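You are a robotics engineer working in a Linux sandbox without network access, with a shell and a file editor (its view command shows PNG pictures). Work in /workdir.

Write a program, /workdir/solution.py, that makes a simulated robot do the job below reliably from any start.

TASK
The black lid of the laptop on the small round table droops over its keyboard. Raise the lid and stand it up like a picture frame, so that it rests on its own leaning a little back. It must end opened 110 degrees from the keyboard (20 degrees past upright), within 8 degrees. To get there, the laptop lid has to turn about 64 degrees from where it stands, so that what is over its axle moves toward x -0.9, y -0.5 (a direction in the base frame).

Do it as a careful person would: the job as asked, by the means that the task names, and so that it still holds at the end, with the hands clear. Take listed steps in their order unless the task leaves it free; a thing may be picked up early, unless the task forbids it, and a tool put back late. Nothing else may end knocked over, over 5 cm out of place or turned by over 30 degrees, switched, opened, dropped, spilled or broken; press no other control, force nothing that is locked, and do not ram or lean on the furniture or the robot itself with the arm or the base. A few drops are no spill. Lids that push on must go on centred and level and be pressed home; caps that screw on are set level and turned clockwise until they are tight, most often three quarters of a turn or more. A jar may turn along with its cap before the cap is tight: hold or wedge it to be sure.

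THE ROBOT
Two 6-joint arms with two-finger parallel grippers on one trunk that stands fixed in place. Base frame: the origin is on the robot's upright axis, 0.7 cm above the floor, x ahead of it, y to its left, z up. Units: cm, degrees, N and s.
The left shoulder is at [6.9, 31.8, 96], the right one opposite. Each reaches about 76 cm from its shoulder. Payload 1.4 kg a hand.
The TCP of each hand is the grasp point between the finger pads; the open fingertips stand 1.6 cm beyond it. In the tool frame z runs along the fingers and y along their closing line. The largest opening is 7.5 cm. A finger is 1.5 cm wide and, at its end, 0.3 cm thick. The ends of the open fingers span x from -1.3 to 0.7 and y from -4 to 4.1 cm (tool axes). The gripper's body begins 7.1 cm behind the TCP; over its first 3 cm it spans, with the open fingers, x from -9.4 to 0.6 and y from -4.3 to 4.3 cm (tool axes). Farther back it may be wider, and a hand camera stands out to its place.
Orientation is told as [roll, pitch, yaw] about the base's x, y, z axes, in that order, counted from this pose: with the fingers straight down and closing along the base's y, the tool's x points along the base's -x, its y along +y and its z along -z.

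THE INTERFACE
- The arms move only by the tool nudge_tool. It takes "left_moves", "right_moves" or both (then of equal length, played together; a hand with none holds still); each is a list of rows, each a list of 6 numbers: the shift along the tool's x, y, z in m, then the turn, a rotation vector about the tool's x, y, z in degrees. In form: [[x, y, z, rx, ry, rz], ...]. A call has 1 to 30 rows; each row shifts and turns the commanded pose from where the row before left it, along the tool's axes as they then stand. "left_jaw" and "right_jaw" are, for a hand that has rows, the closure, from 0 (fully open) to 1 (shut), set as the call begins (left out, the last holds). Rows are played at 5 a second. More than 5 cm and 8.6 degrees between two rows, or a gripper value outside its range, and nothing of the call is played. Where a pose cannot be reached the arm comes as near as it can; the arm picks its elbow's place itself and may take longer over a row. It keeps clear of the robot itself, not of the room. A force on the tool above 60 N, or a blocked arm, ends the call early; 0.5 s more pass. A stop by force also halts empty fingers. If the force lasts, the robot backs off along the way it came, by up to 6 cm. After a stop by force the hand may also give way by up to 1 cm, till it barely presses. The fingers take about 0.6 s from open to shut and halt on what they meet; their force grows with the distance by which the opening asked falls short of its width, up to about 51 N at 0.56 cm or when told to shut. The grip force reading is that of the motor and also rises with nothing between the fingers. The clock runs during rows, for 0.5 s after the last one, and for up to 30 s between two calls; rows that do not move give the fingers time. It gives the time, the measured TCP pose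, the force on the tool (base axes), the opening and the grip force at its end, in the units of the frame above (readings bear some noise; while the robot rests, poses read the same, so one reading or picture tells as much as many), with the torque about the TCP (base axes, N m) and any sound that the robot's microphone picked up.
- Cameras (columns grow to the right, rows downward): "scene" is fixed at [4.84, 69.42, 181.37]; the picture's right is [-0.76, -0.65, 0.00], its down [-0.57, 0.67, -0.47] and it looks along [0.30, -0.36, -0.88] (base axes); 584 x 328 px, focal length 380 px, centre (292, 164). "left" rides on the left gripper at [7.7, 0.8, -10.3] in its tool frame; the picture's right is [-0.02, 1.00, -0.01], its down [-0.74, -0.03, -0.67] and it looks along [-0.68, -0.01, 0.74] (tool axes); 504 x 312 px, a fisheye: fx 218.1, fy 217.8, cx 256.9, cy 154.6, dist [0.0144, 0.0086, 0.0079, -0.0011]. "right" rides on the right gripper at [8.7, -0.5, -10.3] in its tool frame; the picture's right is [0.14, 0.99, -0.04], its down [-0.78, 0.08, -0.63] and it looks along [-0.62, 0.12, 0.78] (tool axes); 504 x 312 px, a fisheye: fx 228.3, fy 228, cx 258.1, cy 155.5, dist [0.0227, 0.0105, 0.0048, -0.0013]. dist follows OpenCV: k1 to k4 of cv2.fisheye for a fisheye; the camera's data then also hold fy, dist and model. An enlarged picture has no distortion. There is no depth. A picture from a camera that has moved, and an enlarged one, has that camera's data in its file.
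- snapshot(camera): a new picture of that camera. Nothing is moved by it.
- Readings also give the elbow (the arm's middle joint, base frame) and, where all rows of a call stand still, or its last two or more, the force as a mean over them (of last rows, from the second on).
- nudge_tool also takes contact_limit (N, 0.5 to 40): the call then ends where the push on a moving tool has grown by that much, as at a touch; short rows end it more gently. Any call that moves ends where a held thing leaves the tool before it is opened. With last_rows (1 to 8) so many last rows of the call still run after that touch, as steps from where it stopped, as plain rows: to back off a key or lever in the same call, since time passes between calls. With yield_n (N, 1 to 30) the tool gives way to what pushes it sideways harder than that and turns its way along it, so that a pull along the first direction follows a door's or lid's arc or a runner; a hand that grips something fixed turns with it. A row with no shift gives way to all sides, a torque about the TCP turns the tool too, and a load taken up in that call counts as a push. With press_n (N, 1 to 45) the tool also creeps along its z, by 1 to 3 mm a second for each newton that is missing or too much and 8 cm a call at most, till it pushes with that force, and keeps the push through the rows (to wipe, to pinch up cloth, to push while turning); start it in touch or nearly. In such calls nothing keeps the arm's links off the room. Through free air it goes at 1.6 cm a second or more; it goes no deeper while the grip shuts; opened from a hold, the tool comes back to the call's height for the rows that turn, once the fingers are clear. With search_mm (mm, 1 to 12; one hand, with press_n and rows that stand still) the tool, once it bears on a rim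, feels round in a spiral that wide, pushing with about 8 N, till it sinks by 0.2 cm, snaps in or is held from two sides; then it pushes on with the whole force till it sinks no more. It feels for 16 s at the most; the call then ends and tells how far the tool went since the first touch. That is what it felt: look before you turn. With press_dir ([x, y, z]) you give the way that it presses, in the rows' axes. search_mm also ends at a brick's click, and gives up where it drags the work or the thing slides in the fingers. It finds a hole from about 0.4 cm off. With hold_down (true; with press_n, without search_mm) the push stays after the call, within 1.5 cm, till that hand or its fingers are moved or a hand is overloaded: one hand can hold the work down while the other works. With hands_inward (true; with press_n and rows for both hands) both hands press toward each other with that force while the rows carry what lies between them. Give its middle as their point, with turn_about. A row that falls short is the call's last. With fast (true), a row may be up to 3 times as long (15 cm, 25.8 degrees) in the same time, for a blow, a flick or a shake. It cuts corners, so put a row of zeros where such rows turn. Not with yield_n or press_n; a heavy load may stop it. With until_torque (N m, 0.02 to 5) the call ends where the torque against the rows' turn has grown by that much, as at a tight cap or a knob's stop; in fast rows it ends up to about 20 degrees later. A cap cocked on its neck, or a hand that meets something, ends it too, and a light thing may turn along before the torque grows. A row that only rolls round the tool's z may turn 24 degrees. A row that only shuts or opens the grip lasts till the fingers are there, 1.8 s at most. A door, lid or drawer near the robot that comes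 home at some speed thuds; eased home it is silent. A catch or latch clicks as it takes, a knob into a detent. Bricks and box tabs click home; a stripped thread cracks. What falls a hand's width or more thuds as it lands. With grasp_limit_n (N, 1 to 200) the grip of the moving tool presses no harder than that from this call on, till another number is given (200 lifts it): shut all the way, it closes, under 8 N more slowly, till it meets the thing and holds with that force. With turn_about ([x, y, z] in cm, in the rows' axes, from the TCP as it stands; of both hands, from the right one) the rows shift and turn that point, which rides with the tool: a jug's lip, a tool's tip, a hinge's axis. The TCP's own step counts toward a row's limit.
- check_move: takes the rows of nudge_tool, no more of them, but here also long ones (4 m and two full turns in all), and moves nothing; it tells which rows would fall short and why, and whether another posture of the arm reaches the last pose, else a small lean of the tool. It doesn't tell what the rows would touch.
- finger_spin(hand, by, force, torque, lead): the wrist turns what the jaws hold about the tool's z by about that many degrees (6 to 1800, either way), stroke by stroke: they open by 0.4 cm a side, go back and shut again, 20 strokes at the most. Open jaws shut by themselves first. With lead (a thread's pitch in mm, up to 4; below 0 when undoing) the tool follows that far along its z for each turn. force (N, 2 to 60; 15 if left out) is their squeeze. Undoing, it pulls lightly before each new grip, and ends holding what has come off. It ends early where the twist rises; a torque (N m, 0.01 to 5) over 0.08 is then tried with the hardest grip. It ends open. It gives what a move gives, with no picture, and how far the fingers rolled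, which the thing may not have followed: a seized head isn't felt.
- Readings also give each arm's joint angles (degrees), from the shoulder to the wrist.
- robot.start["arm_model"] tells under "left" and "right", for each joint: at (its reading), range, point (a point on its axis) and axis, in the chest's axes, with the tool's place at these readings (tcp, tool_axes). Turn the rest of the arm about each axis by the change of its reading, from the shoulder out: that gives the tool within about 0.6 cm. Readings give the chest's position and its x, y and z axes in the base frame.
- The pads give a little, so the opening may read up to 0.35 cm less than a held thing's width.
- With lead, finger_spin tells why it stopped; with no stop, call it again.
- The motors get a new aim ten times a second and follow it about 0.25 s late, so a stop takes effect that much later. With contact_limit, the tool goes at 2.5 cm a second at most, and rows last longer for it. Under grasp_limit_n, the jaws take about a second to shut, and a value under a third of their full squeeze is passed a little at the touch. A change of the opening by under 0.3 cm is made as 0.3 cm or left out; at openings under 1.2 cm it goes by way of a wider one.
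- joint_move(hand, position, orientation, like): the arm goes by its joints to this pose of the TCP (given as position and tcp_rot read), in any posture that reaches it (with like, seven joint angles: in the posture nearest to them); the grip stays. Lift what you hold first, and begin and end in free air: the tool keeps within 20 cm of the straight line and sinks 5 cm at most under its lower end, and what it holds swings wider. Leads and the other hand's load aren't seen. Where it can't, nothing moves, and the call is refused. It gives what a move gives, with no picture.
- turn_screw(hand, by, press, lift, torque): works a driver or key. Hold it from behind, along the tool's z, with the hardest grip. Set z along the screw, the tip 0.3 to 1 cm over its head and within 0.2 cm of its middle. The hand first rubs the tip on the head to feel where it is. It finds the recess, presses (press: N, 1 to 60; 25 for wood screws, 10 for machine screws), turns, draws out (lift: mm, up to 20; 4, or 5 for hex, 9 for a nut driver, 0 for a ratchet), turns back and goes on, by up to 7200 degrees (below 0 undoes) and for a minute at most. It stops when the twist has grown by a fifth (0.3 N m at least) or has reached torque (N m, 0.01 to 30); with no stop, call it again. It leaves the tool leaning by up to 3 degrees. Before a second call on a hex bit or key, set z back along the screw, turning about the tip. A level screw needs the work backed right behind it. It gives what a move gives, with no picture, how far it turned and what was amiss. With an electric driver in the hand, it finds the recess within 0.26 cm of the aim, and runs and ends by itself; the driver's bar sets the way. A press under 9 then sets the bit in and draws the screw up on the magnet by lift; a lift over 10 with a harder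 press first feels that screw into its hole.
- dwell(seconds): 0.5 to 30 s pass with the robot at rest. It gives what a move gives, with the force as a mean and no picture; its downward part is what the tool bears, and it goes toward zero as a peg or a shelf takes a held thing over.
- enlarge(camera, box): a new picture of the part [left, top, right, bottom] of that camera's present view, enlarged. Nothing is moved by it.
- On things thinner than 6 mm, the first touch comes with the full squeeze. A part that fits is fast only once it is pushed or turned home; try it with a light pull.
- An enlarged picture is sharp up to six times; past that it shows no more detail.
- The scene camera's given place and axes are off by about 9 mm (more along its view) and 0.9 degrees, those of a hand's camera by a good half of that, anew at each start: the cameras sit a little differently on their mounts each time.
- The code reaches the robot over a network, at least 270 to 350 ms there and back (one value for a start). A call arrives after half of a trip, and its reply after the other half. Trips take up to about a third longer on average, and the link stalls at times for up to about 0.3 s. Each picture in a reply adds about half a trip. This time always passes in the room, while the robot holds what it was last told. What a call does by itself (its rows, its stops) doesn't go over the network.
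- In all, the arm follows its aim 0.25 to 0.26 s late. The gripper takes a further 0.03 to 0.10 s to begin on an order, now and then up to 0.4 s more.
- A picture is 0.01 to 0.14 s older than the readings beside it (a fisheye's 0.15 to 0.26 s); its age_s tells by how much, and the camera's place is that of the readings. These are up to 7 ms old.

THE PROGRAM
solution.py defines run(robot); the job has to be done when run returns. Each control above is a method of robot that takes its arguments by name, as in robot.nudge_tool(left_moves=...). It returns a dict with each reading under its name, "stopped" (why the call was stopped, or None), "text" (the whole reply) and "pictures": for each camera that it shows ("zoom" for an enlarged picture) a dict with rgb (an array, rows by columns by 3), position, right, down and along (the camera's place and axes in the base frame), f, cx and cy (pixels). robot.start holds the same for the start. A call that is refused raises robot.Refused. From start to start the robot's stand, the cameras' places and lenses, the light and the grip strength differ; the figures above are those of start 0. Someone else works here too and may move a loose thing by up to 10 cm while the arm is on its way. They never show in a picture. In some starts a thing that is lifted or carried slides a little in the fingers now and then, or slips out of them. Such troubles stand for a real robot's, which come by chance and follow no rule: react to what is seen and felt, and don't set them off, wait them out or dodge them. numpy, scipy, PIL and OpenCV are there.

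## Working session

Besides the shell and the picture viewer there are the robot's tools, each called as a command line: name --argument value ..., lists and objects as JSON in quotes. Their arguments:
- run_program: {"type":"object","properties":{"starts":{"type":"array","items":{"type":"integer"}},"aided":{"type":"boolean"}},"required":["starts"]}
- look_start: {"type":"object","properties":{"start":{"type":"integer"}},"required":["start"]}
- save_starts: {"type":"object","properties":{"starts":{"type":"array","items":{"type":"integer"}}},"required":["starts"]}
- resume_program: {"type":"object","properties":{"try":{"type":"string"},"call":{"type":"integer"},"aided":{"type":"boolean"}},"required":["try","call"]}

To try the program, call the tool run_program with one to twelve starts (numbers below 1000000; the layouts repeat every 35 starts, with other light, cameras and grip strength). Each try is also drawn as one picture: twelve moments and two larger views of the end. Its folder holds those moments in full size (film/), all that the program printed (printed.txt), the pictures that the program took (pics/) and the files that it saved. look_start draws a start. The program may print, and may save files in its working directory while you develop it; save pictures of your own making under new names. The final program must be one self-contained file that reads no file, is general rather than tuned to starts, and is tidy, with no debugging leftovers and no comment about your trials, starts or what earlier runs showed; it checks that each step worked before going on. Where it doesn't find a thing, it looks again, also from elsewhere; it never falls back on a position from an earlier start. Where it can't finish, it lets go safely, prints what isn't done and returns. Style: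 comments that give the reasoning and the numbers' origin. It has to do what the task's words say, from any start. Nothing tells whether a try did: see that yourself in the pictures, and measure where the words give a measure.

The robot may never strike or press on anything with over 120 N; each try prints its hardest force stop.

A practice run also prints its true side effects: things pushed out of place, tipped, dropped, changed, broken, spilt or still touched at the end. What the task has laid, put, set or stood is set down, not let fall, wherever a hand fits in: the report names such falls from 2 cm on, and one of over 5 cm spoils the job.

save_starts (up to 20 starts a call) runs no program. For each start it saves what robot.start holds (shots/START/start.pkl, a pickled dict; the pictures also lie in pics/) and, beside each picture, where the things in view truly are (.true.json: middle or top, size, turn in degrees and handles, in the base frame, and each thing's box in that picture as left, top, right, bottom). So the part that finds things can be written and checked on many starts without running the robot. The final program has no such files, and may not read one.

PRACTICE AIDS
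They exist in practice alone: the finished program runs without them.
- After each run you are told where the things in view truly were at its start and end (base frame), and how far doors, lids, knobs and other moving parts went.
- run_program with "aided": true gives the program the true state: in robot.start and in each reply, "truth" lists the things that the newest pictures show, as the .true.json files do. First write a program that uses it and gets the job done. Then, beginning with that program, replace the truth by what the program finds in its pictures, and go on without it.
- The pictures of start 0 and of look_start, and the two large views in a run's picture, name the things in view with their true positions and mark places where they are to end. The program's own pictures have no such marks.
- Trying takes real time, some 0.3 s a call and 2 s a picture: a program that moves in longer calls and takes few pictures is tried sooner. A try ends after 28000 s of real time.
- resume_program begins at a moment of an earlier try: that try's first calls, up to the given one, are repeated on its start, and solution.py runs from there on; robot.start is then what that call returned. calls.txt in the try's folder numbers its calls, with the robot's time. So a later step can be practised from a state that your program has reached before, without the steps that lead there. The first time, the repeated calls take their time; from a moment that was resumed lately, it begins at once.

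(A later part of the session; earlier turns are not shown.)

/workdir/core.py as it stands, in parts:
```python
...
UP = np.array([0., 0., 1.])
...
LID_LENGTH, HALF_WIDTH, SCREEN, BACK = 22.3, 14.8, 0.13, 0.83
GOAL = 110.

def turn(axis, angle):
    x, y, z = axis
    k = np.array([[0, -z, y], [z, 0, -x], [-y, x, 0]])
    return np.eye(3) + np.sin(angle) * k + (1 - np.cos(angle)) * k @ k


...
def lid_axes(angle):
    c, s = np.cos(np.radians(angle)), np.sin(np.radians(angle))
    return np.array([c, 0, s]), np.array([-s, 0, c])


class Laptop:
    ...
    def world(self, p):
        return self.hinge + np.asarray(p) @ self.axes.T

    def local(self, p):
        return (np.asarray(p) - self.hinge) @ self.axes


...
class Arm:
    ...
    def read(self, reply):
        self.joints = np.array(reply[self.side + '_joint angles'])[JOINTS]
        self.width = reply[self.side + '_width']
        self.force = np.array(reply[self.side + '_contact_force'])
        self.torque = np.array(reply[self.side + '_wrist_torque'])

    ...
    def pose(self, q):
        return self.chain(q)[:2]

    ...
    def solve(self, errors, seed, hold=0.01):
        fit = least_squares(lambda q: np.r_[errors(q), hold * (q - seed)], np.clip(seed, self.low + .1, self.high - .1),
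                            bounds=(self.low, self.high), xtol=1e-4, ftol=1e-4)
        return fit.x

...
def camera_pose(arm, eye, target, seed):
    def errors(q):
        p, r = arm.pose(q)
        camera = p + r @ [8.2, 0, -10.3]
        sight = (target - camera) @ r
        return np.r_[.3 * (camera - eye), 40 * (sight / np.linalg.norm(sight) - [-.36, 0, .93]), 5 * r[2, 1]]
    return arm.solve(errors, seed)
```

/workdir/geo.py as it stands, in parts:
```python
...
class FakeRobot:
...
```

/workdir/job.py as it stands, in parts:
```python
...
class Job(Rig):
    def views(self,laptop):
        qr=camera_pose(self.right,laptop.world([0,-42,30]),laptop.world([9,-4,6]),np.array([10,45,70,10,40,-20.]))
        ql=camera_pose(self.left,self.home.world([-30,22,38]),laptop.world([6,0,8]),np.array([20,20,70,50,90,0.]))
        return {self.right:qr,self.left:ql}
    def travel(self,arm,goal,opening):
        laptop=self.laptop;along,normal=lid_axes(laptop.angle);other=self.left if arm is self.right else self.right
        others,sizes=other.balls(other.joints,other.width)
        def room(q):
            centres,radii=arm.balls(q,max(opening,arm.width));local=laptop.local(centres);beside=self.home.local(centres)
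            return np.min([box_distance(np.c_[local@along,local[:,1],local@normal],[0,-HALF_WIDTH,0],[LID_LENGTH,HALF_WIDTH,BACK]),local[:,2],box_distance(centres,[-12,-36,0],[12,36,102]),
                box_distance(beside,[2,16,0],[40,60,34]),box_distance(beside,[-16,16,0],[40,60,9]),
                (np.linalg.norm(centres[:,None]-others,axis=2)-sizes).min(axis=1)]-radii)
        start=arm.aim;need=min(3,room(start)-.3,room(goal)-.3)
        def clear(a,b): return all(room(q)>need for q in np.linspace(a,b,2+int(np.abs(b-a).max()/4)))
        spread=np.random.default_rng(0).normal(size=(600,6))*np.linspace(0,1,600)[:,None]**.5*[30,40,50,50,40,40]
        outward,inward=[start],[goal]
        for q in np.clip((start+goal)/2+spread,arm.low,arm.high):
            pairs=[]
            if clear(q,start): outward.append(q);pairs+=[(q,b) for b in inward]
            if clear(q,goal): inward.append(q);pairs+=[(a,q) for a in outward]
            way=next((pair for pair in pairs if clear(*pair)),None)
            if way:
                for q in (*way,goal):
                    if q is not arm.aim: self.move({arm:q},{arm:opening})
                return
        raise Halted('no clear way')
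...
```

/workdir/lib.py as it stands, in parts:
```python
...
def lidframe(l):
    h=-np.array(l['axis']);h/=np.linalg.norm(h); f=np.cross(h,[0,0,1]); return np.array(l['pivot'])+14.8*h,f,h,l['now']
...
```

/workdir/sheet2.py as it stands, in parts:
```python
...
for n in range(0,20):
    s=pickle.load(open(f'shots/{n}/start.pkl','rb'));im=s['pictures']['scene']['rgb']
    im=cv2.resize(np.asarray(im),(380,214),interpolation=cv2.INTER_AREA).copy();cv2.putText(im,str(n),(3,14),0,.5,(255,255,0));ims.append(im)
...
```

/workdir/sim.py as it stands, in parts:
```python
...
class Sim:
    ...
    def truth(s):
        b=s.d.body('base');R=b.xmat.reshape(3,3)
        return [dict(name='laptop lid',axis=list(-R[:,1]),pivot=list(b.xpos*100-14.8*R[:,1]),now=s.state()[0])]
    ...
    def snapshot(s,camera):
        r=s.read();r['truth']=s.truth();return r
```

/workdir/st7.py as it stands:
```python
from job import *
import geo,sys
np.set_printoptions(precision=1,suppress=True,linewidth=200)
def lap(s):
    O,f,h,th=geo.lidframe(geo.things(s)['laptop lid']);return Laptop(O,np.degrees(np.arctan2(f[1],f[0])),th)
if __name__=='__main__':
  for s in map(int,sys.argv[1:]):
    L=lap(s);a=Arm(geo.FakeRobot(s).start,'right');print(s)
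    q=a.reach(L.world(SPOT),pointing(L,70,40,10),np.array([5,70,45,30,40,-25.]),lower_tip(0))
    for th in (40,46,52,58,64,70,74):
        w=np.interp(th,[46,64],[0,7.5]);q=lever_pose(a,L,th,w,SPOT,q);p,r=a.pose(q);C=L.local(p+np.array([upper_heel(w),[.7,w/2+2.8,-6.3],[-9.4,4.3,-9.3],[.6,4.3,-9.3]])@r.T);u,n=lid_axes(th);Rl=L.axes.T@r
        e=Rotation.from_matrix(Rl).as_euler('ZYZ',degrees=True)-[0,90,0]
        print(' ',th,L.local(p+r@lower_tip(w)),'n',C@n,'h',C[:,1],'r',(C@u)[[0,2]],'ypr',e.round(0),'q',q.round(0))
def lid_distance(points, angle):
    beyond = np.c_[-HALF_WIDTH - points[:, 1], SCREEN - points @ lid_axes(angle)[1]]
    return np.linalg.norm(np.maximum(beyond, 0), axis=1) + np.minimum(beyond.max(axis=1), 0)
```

View /workdir/pics/sheet_v.png

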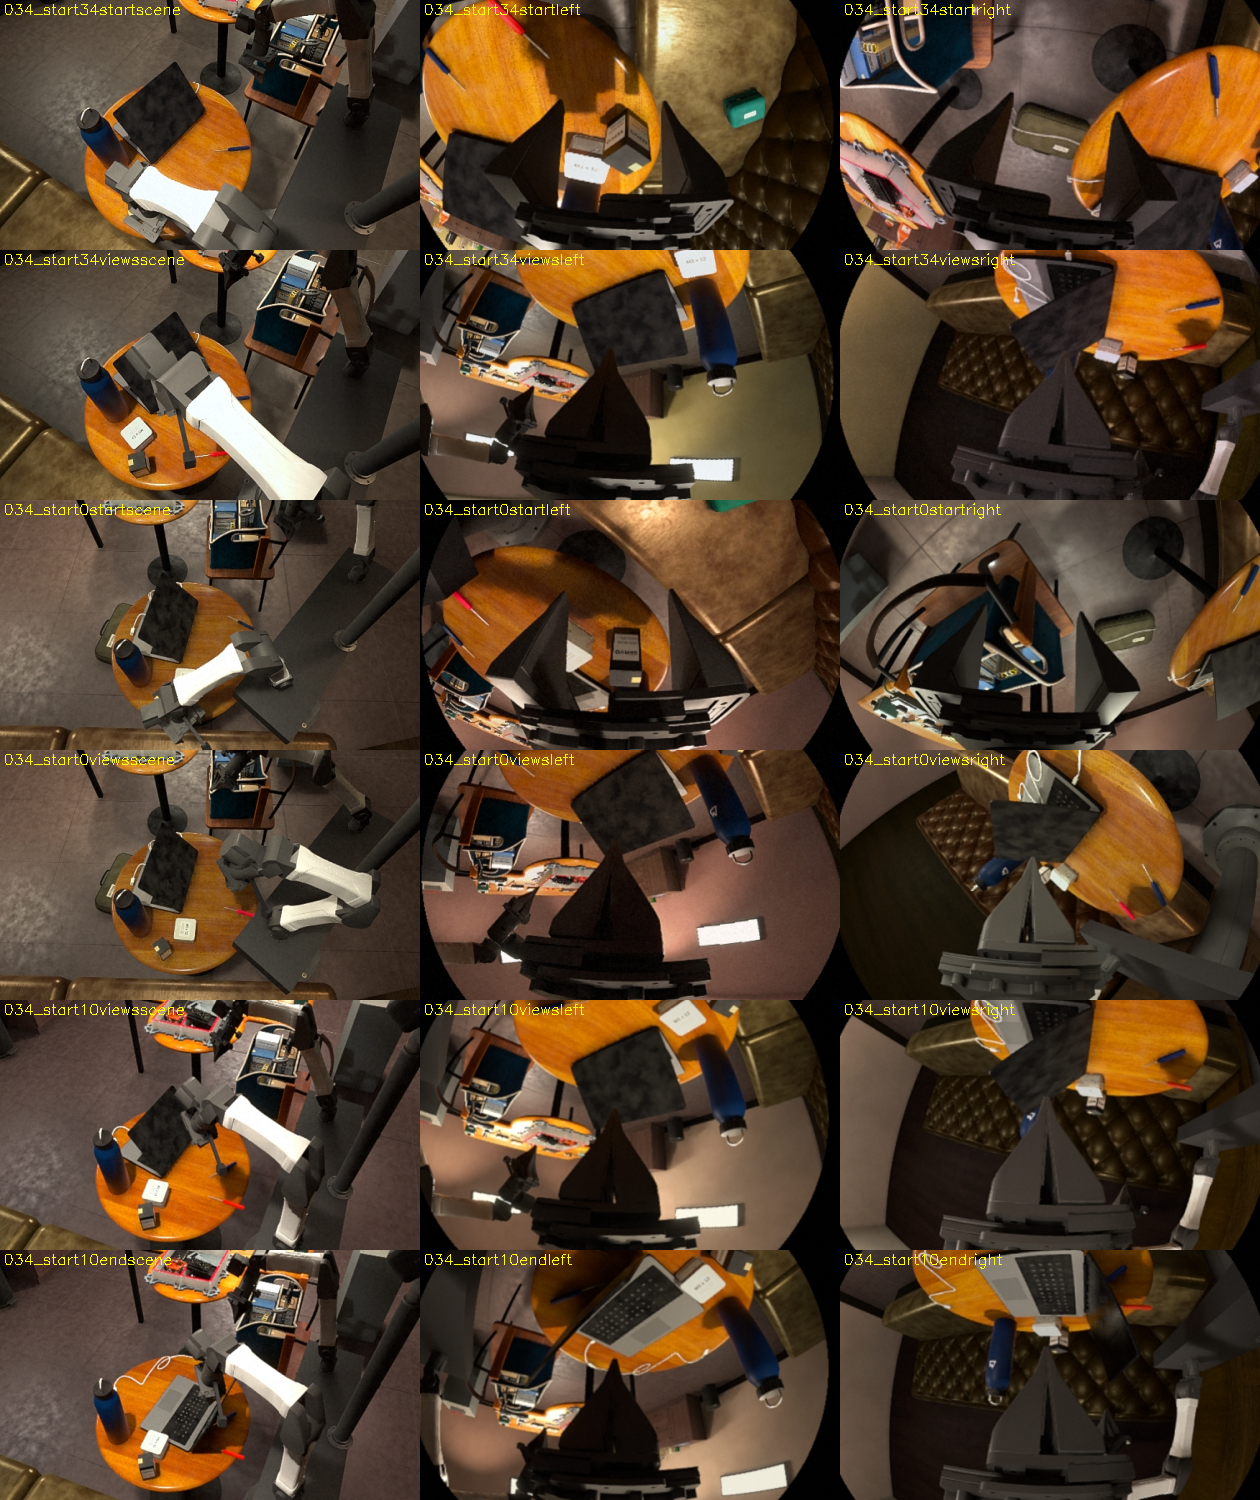

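```bash
cd /workdir; cat > st20.py <<'E'
from st7 import *
for s in (0,9,1,5,34,22):
    L=lap(s);st=geo.FakeRobot(s).start
    for side,eyes in (('left',([-20,14,55],[-15,15,62],[-25,15,50])),('right',([-4,-28,55],[0,-35,48],[-10,-25,60]))):
        a=Arm(st,side)
        for e in eyes:
            tgt=L.world([6,0,6]);q=camera_pose(a,L.world(e),tgt,np.array([20,20,70,50,90,0.]));p,r=a.pose(q);c=p+r@[8.2,0,-10.3];si=(tgt-c)@r;si/=np.linalg.norm(si)
            print(s,side,e,L.local(c),q.round(0),(si*100).round(0))
print(a.low,a.high)
E
python st20.py
```

```text
0 left [-20, 14, 55] [-19.5  11.6  51.8] [  31.  -39.  114.   70.  128. -110.] [-36.   0.  93.]
0 left [-15, 15, 62] [-15.3  12.3  52.6] [  18.  -29.  105.   70.  118. -110.] [-37.  -1.  93.]
0 left [-25, 15, 50] [-24.2  15.2  37.8] [ -6. -16.  99.  70.  93. -15.] [-35.  -0.  94.]
0 right [-4, -28, 55] [-13.1 -27.4  47.5] [  50.   43.   25.   70.   89. -110.] [-37.   0.  93.]
0 right [0, -35, 48] [ -9.2 -33.6  42.3] [  40.   48.   24.   69.   75. -110.] [-36.   0.  93.]
0 right [-10, -25, 60] [-17.7 -24.7  51.9] [  56.   35.   32.   70.   99. -110.] [-37.   0.  93.]
9 left [-20, 14, 55] [-19.6  11.2  51.9] [  17.  -36.  109.   70.  121. -110.] [-36.   0.  93.]
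9 left [-15, 15, 62] [-14.8  12.6  51.7] [-57. -23. 107.  70.  46. 115.] [-37.   1.  93.]
9 left [-25, 15, 50] [-25.1  11.8  49. ] [  34.  -53.  126.   70.  134. -110.] [-36.   0.  93.]
9 right [-4, -28, 55] [-14.6 -28.8  47. ] [  52.   45.   24.   67.   91. -110.] [-36.   0.  93.]
9 right [0, -35, 48] [-10.  -34.4  41.8] [  43.   49.   24.   64.   76. -110.] [-36.   0.  93.]
9 right [-10, -25, 60] [-18.9 -25.9  51.2] [  58.   40.   25.   70.  100. -110.] [-37.   0.  93.]
1 left [-20, 14, 55] [-19.6  12.3  55.4] [  52.   12.   62.   70.  116. -110.] [-36.   1.  93.]
1 left [-15, 15, 62] [-18.7  13.8  55.2] [  50.   12.   60.   70.  113. -110.] [-37.  -0.  93.]
1 left [-25, 15, 50] [-24.5  12.8  51.2] [  57.   -4.   93.   49.  121. -110.] [-36.   1.  93.]
1 right [-4, -28, 55] [ -5.9 -25.8  51.3] [  17.   -1.   76.   70.   93. -110.] [-37.  -0.  93.]
1 right [0, -35, 48] [ -1.3 -33.   45.2] [  -0.    4.   75.   70.   75. -109.] [-37.  -0.  93.]
1 right [-10, -25, 60] [-12.  -22.8  54.8] [  30.  -10.   82.   70.  107. -110.] [-37.   0.  93.]
5 left [-20, 14, 55] [-19.8  11.9  55.1] [  49.  -12.   86.   70.  119. -110.] [-36.   0.  93.]
5 left [-15, 15, 62] [-17.3  13.   54.7] [  43.   -8.   82.   70.  115. -110.] [-37.  -0.  93.]
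5 left [-25, 15, 50] [-25.3  12.4  51.1] [  58.  -28.  111.   57.  128. -110.] [-36.   1.  93.]
5 right [-4, -28, 55] [ -5.9 -26.3  51.8] [  33.    5.   68.   70.   96. -110.] [-36.  -0.  93.]
5 right [0, -35, 48] [ -1.1 -33.6  45.7] [  18.   10.   67.   70.   78. -105.] [-36.  -0.  93.]
5 right [-10, -25, 60] [-12.3 -23.5  55.3] [  46.   -2.   74.   70.  110. -110.] [-37.   0.  93.]
34 left [-20, 14, 55] [-19.2  12.3  55.7] [  41.    7.   67.   70.  113. -110.] [-36.   1.  93.]
34 left [-15, 15, 62] [-18.2  13.2  55.4] [  39.    8.   65.   70.  111. -110.] [-37.  -0.  93.]
34 left [-25, 15, 50] [-23.4  14.5  50.5] [ 42.   8.  70.  70. 115. -79.] [-36.   1.  93.]
34 right [-4, -28, 55] [ -6.2 -26.5  51.8] [  25.   13.   61.   70.   94. -110.] [-36.  -0.  93.]
34 right [0, -35, 48] [ -1.3 -33.7  46. ] [  11.   18.   60.   70.   77. -108.] [-36.  -0.  93.]
34 right [-10, -25, 60] [-12.4 -23.6  55.7] [  36.    6.   66.   70.  107. -110.] [-37.  -0.  93.]
22 left [-20, 14, 55] [-19.4  12.2  55.7] [  55.    9.   65.   70.  116. -110.] [-36.   1.  93.]
22 left [-15, 15, 62] [-18.3  13.7  55.5] [  52.   10.   63.   70.  113. -110.] [-37.  -0.  93.]
22 left [-25, 15, 50] [-24.6  12.8  51.2] [  60.   -7.   97.   49.  122. -110.] [-36.   1.  93.]
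22 right [-4, -28, 55] [ -5.6 -25.6  51.4] [  17.   -7.   81.   70.   94. -110.] [-37.  -0.  93.]
22 right [0, -35, 48] [ -1.2 -32.9  44.8] [  -1.   -0.   81.   70.   75. -106.] [-37.  -0.  93.]
22 right [-10, -25, 60] [-11.8 -22.6  54.8] [  32.  -15.   87.   70.  109. -110.] [-37.   0.  93.]
[-140.  -80.   24.  -80.   10. -110.] [165. 110. 167.  70. 170. 115.]
```

```bash
cd /workdir; cat > st20.py <<'E'
from st7 import *
def camera_pose(arm, eye, target, sg):
    def errors(q):
        p, r = arm.pose(q)
        camera = p + r @ [8.2, 0, -10.3]
        sight = (target - camera) @ r
        return np.r_[.3 * (camera - eye), 40 * (sight / np.linalg.norm(sight) - [-.4, .49*sg, .775])]
    return arm.solve(errors, np.array([20,10,70,50,90,-60.*sg]))
for s in (0,1,34):
    L=lap(s);st=geo.FakeRobot(s).start
    for side,eyes in (('left',([-18,12,52],)),('right',([0,-35,45],))):
        a=Arm(st,side)
        for e in eyes:
          for sg in (1,-1):
            tgt=L.world([7,0,6]);q=camera_pose(a,L.world(e),tgt,sg);p,r=a.pose(q);c=p+r@[8.2,0,-10.3];si=(tgt-c)@r;si/=np.linalg.norm(si)
            print(s,side,sg,L.local(c),'tcp',L.local(p),q.round(0),(si*100).round(0))
E
python st20.py; sed -i 's/-60.\*sg/60.*sg/' st20.py; python st20.py
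```

```text
0 left 1 [-17.1  11.9  45.1] tcp [-14.9  13.5  32.2] [  21.  -32.  129.   70.  139. -110.] [-41.  48.  77.]
0 left -1 [-17.2  10.3  45.7] tcp [-17.1   5.7  33.4] [-42. -32. 130.  70.  33. 115.] [-41. -48.  77.]
0 right 1 [ -1.  -35.1  44.4] tcp [ -0.3 -22.5  40.6] [  33.   51.   29.   32.   51. -110.] [-40.  49.  77.]
0 right -1 [-13.8 -30.5  43.7] tcp [ -3.1 -26.2  37.4] [ 22.  65.  24.  16.  29. 115.] [-39. -48.  78.]
1 left 1 [-20.   12.4  48.2] tcp [-18.7  12.9  35.1] [  52.   11.   83.   70.  132. -110.] [-40.  49.  77.]
1 left -1 [-19.4  12.2  49.4] tcp [-19.5   8.9  36.6] [ 15.  12.  83.  70.  39. 115.] [-40. -49.  77.]
1 right 1 [ -0.1 -34.9  45. ] tcp [  5.9 -24.   40.6] [ -1.  13.  65.  53.  83. -74.] [-40.  49.  77.]
1 right -1 [ -0.1 -34.9  45.1] tcp [  8.2 -28.1  37.4] [-29.  39.  62.  44.  11.  84.] [-40. -49.  77.]
34 left 1 [-19.7  12.   48.5] tcp [-18.7  12.2  35.3] [  41.    6.   88.   70.  130. -110.] [-40.  49.  77.]
34 left -1 [-19.1  11.9  49.7] tcp [-19.3   8.   37.1] [  3.   8.  89.  70.  37. 115.] [-40. -49.  77.]
34 right 1 [ -0.1 -35.   45. ] tcp [  4.8 -23.4  41. ] [ 11.  21.  61.  44.  83. -79.] [-40.  49.  77.]
34 right -1 [ -0.1 -34.8  45.2] tcp [  8.1 -27.9  37.6] [-15.  48.  51.  26.  16. 103.] [-40. -49.  78.]
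0 left 1 [-17.9  11.7  52. ] tcp [-6.7  9.  45.6] [-43.  -2.  80.  70.  32.  50.] [-40.  49.  77.]
0 left -1 [-17.8  12.1  52. ] tcp [-7.8  6.3 45.9] [ 19.  -7.  81.  67. 139. -54.] [-40. -49.  77.]
0 right 1 [-12.1 -31.6  38.8] tcp [-13.9 -22.5  29.4] [ 24.  57.  47.  70.  10. 115.] [-40.  48.  78.]
0 right -1 [-12.4 -31.5  36.3] tcp [-13.2 -24.3  25.4] [  46.   43.   45.   70.   93. -110.] [-41. -48.  78.]
1 left 1 [-18.1  11.9  52. ] tcp [-6.9 11.3 45.1] [13. 24. 60. 38. 47. 90.] [-40.  49.  77.]
1 left -1 [-18.   12.1  52. ] tcp [-9.3  4.7 45.5] [ 52.  21.  60.  40. 125. -87.] [-40. -49.  77.]
1 right 1 [ -3.6 -30.8  41.1] tcp [ -7.5 -21.3  32.8] [-23.  11. 109.  70.  10. 115.] [-40.  48.  78.]
1 right -1 [ -5.4 -31.1  39.5] tcp [ -8.2 -24.8  28.3] [   9.   -1.   96.   70.   94. -110.] [-41. -48.  77.]
34 left 1 [-18.   11.9  52. ] tcp [-6.8 11.2 45.1] [ 1. 22. 62. 41. 42. 85.] [-40.  49.  77.]
34 left -1 [-18.   12.1  52. ] tcp [-8.6  5.3 45.7] [ 41.  18.  62.  44. 124. -81.] [-40. -49.  77.]
34 right 1 [ -3.5 -32.8  42. ] tcp [ -7.7 -23.8  33.3] [-11.  25.  92.  70.  10. 115.] [-40.  48.  78.]
34 right -1 [ -5.4 -32.6  40.2] tcp [ -8.2 -26.3  29. ] [  17.   13.   82.   70.   95. -110.] [-41. -48.  78.]
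```

```bash
cd /workdir; cat > eyes.py <<'E'
from core import *
import cv2

TABLE_RADIUS, TABLE_HEIGHT = 31., 74.


def pixels(picture, points):
    x, y, z = np.moveaxis((points - picture['position']) @ np.array([picture[k] for k in ('right', 'down', 'along')]).T, -1, 0)
    scale = 1 / np.maximum(z, 1e-3)
    if picture.get('model') == 'fisheye':
        off_axis = np.arctan2(np.hypot(x, y), z)
        scale = off_axis * np.polyval([*picture['dist'][::-1], 1], off_axis ** 2) / (np.hypot(x, y) + 1e-9)
    return np.float32(picture['cx'] + picture['f'] * scale * x - .5), np.float32(picture['cy'] + picture.get('fy', picture['f']) * scale * y - .5)


def colours(picture, points):
    return cv2.remap(np.float32(picture['rgb']), *pixels(picture, points), cv2.INTER_LINEAR, borderValue=(np.nan,) * 3)


def woodiness(rgb):
    red, _, blue = np.moveaxis(rgb, -1, 0)
    return np.clip(((red - blue) / (red + blue + 40) - .15) / .3, 0, 1)


def find_table(pictures):
    x, y = np.mgrid[-20:130, -110:110]
    seen = np.array([woodiness(colours(p, np.dstack([x, y, 0 * x + TABLE_HEIGHT]))) for p in pictures])
    votes = np.nansum(seen - .4, axis=0)
    radius = np.hypot(*np.mgrid[-38:39, -38:39])
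    disc = (radius < TABLE_RADIUS) - 1.5 * ((radius > TABLE_RADIUS) & (radius < 38))
    score = cv2.filter2D(votes.astype(float), -1, disc / (disc > 0).sum(), borderType=cv2.BORDER_CONSTANT) * (np.hypot(x, y) < 85) * (x > 20)
    best = np.unravel_index(score.argmax(), score.shape)
    return np.array([x[best], y[best], TABLE_HEIGHT]), score[best], seen
E
cat > e1.py <<'E'
from eyes import *
from st7 import *
ims=[];out=[]
for n in range(40):
    st=geo.FakeRobot(n).start;L=lap(n);P_=st['pictures']
    c,s,seen=find_table([P_['scene']]);c2,s2,seen=find_table(P_.values())
    out.append(f'{n}:{L.local(c)[:2].round(0)} {s:.2f} {L.local(c2)[:2].round(0)} {s2:.2f}')
    if n<12: ims.append(np.hstack(np.nan_to_num(seen,nan=.4)))
print(' | '.join(out).replace('. ',' ').replace('.]',']').replace('  ',' '))
cv2.imwrite('pics/wood.png',255*np.vstack([np.hstack(ims[i:i+2]) for i in range(0,12,2)]))
E
python e1.py
```

```text
0:[1 7] 0.27 [1 6] 0.43 | 1:[1 6] 0.31 [1 6] 0.83 | 2:[-1 5] 0.13 [-1 5] 0.58 | 3:[0 7] 0.23 [-0 6] 0.69 | 4:[-22  8] 0.33 [-2 5] 0.75 | 5:[-16 16] 0.29 [0 5] 0.65 | 6:[-13 15] 0.32 [-12 13] 0.66 | 7:[-17  5] 0.35 [-2 5] 0.56 | 8:[-21 24] 0.28 [-2 9] 0.77 | 9:[3 5] 0.21 [1 6] 0.66 | 10:[0 9] 0.27 [0 8] 0.62 | 11:[-16 21] 0.33 [-23  9] 0.72 | 12:[0 6] 0.25 [-0 5] 0.82 | 13:[-17 22] 0.34 [-17 12] 0.65 | 14:[1 6] 0.24 [-0 5] 0.73 | 15:[1 9] 0.16 [-1 5] 0.58 | 16:[-1 7] 0.22 [-1 6] 0.69 | 17:[1 7] 0.18 [0 7] 0.59 | 18:[-25  3] 0.23 [-26  3] 0.66 | 19:[3 6] 0.20 [-2 4] 0.43 | 20:[-19 29] 0.20 [1 3] 0.48 | 21:[1 3] 0.19 [-19 13] 0.50 | 22:[-19 31] 0.18 [-19 16] 0.45 | 23:[1 7] 0.22 [0 6] 0.68 | 24:[-20 21] 0.31 [0 6] 0.66 | 25:[-19 22] 0.26 [0 6] 0.76 | 26:[-12 37] 0.14 [-1 4] 0.60 | 27:[-19 16] 0.29 [-2 5] 0.72 | 28:[0 3] 0.27 [-0 4] 0.60 | 29:[-16 20] 0.18 [-0 5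] 0.71 | 30:[5 7] 0.27 [1 5] 0.72 | 31:[-21 27] 0.26 [-18 18] 0.71 | 32:[-1 6] 0.27 [-0 5] 0.64 | 33:[-16 -34] 0.11 [-1 6] 0.70 | 34:[-14 -16] 0.24 [-0 4] 0.60 | 35:[-17 -17] 0.26 [-2 1] 0.59 | 36:[1 8] 0.21 [-0 8] 0.65 | 37:[-12 -24] 0.19 [0 6] 0.73 | 38:[-39 16] 0.09 [-23 12] 0.49 | 39:[-10 40] 0.10 [-0 6] 0.45[ WARN:0@0.574] global loadsave.cpp:1063 imwrite_ Unsupported depth image for selected encoder is fallbacked to CV_8U.
```

View /workdir/pics/wood.png

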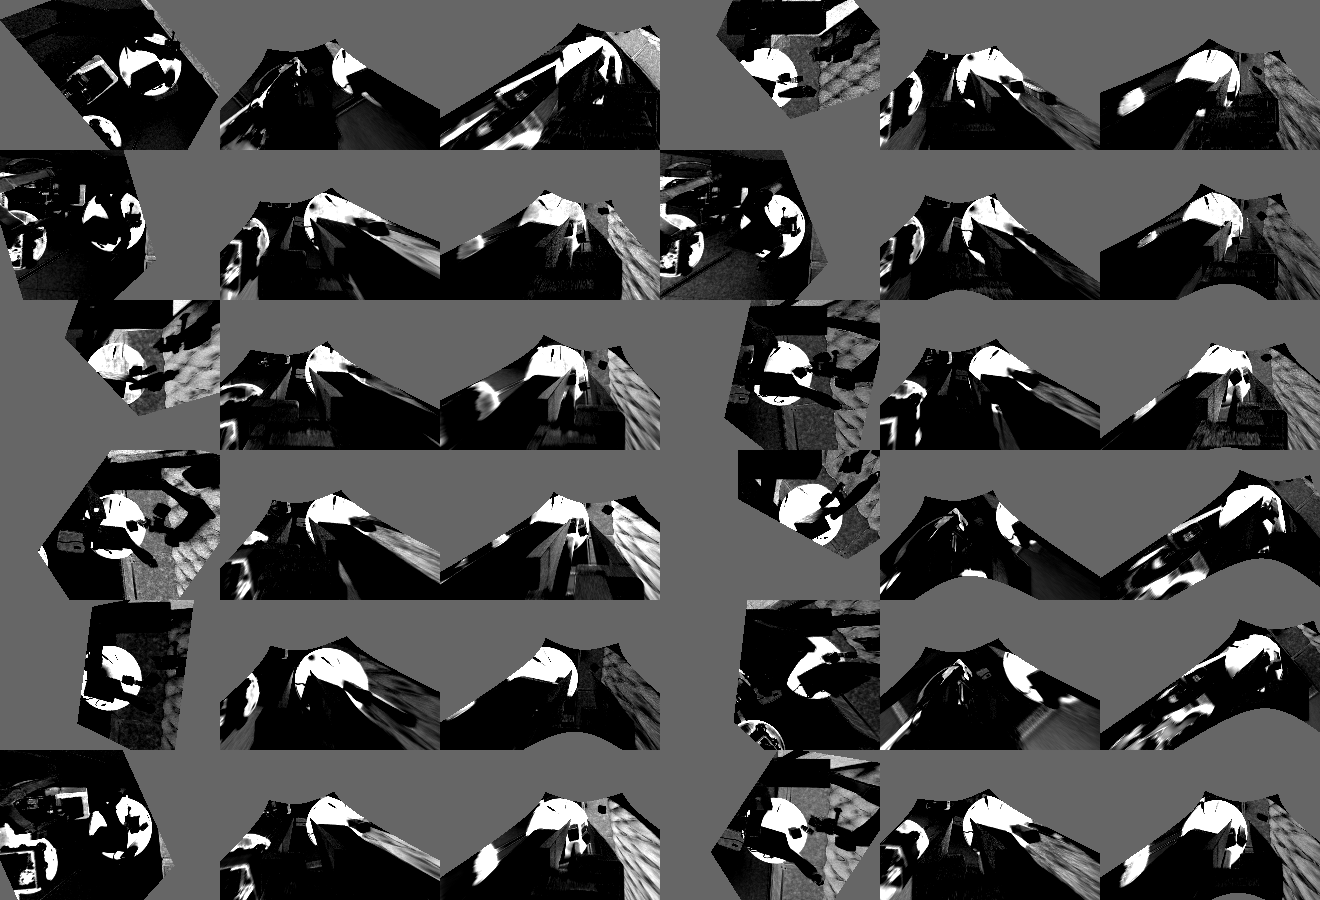

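```bash
cd /workdir; python - <<'E'
s=open('eyes.py').read()
s=s.replace("np.clip(((red - blue) / (red + blue + 40) - .15) / .3, 0, 1)","(red - blue) / (red + blue + 60)")
s=s.replace("votes = np.nansum(seen - .4, axis=0)","seen = np.clip((seen - .3) / .2, 0, 1)\n    votes = np.nansum(seen, axis=0)")
s=s.replace("- 1.5 * (","- 3. * (")
open('eyes.py','w').write(s)
E
python e1.py 2>/dev/null
```

```text
0:[0 8] 0.32 [-13  1] 0.51 | 1:[1 7] 0.46 [1 6] 1.16 | 2:[-2 5] 0.22 [-2 5] 0.73 | 3:[0 7] 0.29 [-0 6] 0.77 | 4:[-2 6] 0.32 [-3 4] 0.89 | 5:[1 6] 0.35 [0 5] 0.99 | 6:[3 4] 0.34 [0 6] 0.90 | 7:[-1 6] 0.47 [-2 5] 0.69 | 8:[-21 24] 0.33 [-2 9] 0.94 | 9:[2 5] 0.27 [1 6] 0.75 | 10:[0 9] 0.36 [-1 7] 0.89 | 11:[-10 21] 0.41 [-11  1] 0.87 | 12:[1 5] 0.39 [-0 5] 1.21 | 13:[-18 19] 0.33 [-1 5] 0.86 | 14:[1 6] 0.30 [-1 5] 0.94 | 15:[ 5 17] 0.27 [-1 5] 0.87 | 16:[-1 7] 0.29 [-2 6] 0.98 | 17:[2 7] 0.21 [0 7] 0.79 | 18:[1 7] 0.31 [-0 6] 0.89 | 19:[3 6] 0.24 [-15 -5] 0.36 | 20:[2 3] 0.37 [1 4] 0.89 | 21:[1 3] 0.23 [0 3] 0.66 | 22:[1 6] 0.30 [0 6] 0.73 | 23:[1 7] 0.27 [0 6] 0.84 | 24:[-20 19] 0.34 [-1 6] 0.95 | 25:[2 7] 0.34 [-1 6] 1.02 | 26:[0 4] 0.18 [-1 4] 0.97 | 27:[1 8] 0.44 [-3 4] 1.02 | 28:[0 3] 0.35 [-0 4] 0.94 | 29:[2 5] 0.28 [-0 5] 1.06 | 30:[-14 12] 0.27 [1 5] 0.84 | 31:[-20 25] 0.30 [-17 18] 0.93 | 32:[-1 6] 0.33 [-1 6] 0.92 | 33:[-1 6] 0.19 [-2 6] 0.95 | 34:[1 6] 0.32 [-1 4] 0.95 | 35:[-1 2] 0.33 [-5 -1] 0.74 | 36:[1 8] 0.28 [-0 8] 0.92 | 37:[-13 -25] 0.24 [-1 5] 1.00 | 38:[ 1 -3] 0.05 [-4 3] 0.63 | 39:[1 7] 0.16 [-0 6] 0.69
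```

```bash
cd /workdir; python - <<'E'
s=open('eyes.py').read()
i=s.index('def find_table')
s=s[:i]+'''def find_table(pictures):
    x, y = np.mgrid[20:90:2, -70:70:2].reshape(2, -1, 1)
    around = np.radians(np.arange(0, 360, 6))
    score = 0
    for picture in pictures:
        inside, outside = (woodiness(colours(picture, np.stack(np.broadcast_arrays(x + r * np.cos(around), y + r * np.sin(around), TABLE_HEIGHT), -1)))
                           for r in (TABLE_RADIUS - 3, TABLE_RADIUS + 3))
        score += np.nan_to_num(np.clip((inside - np.maximum(outside, .15) - .1) / .15, 0, 1)).mean(axis=1)
    best = score.argmax()
    return np.r_[x[best], y[best], TABLE_HEIGHT], score[best], score[np.hypot(x-x[best],y-y[best])[:,0]>10].max()
'''
open('eyes.py','w').write(s)
E
cat > e1.py <<'E'
from eyes import *
from st7 import *
out=[]
for n in range(40):
    st=geo.FakeRobot(n).start;L=lap(n);P_=st['pictures']
    c2,s2,s3=find_table(P_.values())
    out.append(f'{n}:%.0f,%.0f {s2:.2f}/{s3:.2f}'%tuple(L.local(c2)[:2]))
print(' | '.join(out))
E
python e1.py
```

```text
0:2,7 1.03/0.57 | 1:3,8 1.16/0.63 | 2:-0,8 0.71/0.43 | 3:1,5 1.08/0.47 | 4:-1,5 0.99/0.51 | 5:4,5 0.94/0.65 | 6:2,5 0.93/0.68 | 7:1,6 1.23/0.57 | 8:-1,7 1.35/0.61 | 9:2,6 1.14/0.46 | 10:2,8 1.20/0.58 | 11:3,11 1.13/0.68 | 12:1,5 1.39/0.65 | 13:0,5 1.08/0.58 | 14:1,6 1.34/0.61 | 15:2,6 1.01/0.55 | 16:-2,7 1.29/0.62 | 17:2,7 0.95/0.65 | 18:2,6 0.87/0.63 | 19:-1,5 1.10/0.48 | 20:1,5 1.12/0.64 | 21:3,5 0.88/0.53 | 22:1,6 0.87/0.51 | 23:2,5 1.12/0.60 | 24:0,7 1.01/0.73 | 25:1,5 1.36/0.64 | 26:0,4 0.99/0.67 | 27:-1,5 1.05/0.55 | 28:-1,4 0.81/0.61 | 29:2,5 1.25/0.63 | 30:4,5 1.02/0.63 | 31:1,6 1.13/0.61 | 32:0,5 1.08/0.56 | 33:0,6 1.29/0.58 | 34:1,5 1.12/0.63 | 35:-1,2 0.93/0.65 | 36:1,7 1.37/0.61 | 37:2,6 1.10/0.58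 | 38:1,3 0.70/0.37 | 39:3,6 0.92/0.48
```

```bash
cd /workdir; cp core.py core_v5.py; cp job.py job_v5.py; python - <<'E'
s=open('core.py').read()
i=s.index('def camera_pose')
s=s[:i]+'''EYES = dict(left=[-21, 18, 46], right=[-16, -32, 39])


def view_pose(arm, target, aside=(0, 0, 0)):
    eye = target + turn(UP, np.arctan2(target[1], target[0])) @ np.add(EYES[arm.side], aside)

    def errors(q):
        p, r = arm.pose(q)
        camera = p + r @ [8.2, 0, -10.3]
        sight = (target - camera) @ r
        return np.r_[.3 * (camera - eye), 40 * (sight / np.linalg.norm(sight) - [-.4, .49 * arm.mirror, .775])]
    return arm.solve(errors, np.array([20, 10, 70, 50, 90, -60.]))
'''
s=s.replace('''    def local(self, p):''','''    def middle(self):
        return self.world(([BASE_DEPTH, 0, 0] + LID_LENGTH * lid_axes(self.angle)[0]) / 4)

    def local(self, p):''').replace("GOAL = 110.","BASE_DEPTH, BASE_HEIGHT = 22.9, 1.5\nGOAL = 110.")
open('core.py','w').write(s)
s=open('job.py').read()
i=s.index('        qr=camera_pose');j=s.index('    def travel')
s=s[:i]+"        return {arm:view_pose(arm,laptop.middle()) for arm in (self.right,self.left)}\n"+s[j:]
open('job.py','w').write(s)
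E
cat > photo.py <<'E'
import sys; sys.path.insert(0,'/workdir')
import pickle, numpy as np, job, core, eyes
from lib import truth, lidframe
def run(robot):
    j=job.Job(robot);data=[]
    table=eyes.find_table(robot.start['pictures'].values())[0]
    j.home=j.laptop=core.Laptop(table+[0,0,1.5],np.degrees(np.arctan2(table[1],table[0])),90)
    target=table+[0,0,7]
    for tag,aside in (('first',[0,0,0]),('views',[0,0,0]),('aside',[-6,-6,0])):
        for a in (j.right,j.left): j.travel(a,core.view_pose(a,target,aside),0)
        rs=[robot.snapshot(camera=c) for c in ['scene','left','right']];got=None
        for r in rs: got=truth(r,'laptop lid') or got
        data.append(dict(tag=tag,pics={c:p for r in rs for c,p in r['pictures'].items()},lid=got,joints=(j.left.joints,j.right.joints),aims=(j.left.aim,j.right.aim),widths=(j.left.width,j.right.width),things=[r.get('truth') for r in rs]))
        O,f,h,th=lidframe(got);j.home=j.laptop=core.Laptop(O,np.degrees(np.arctan2(f[1],f[0])),th);target=j.laptop.middle()
    pickle.dump(data,open('data.pkl','wb'));pickle.dump((({k:v for k,v in robot.start.items() if k!='pictures'}),[]),open('moves.pkl','wb'))
E
mkdir -p /tmp/w; cd /tmp/w; python -c "
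import sys;sys.path.insert(0,'/workdir')
import sim,photo
for n in (0,9,1,5,19,34):
    s=sim.Sim(n);photo.run(s);print(n,s.hits,s.d.time)
"; cp /workdir/photo.py /workdir/solution.py
```

```text
0 {} 17.900000000000958
9 {} 18.100000000000847
1 {} 16.300000000001845
5 {} 15.90000000000198
19 {} 18.900000000000404
34 {} 16.500000000001734
```

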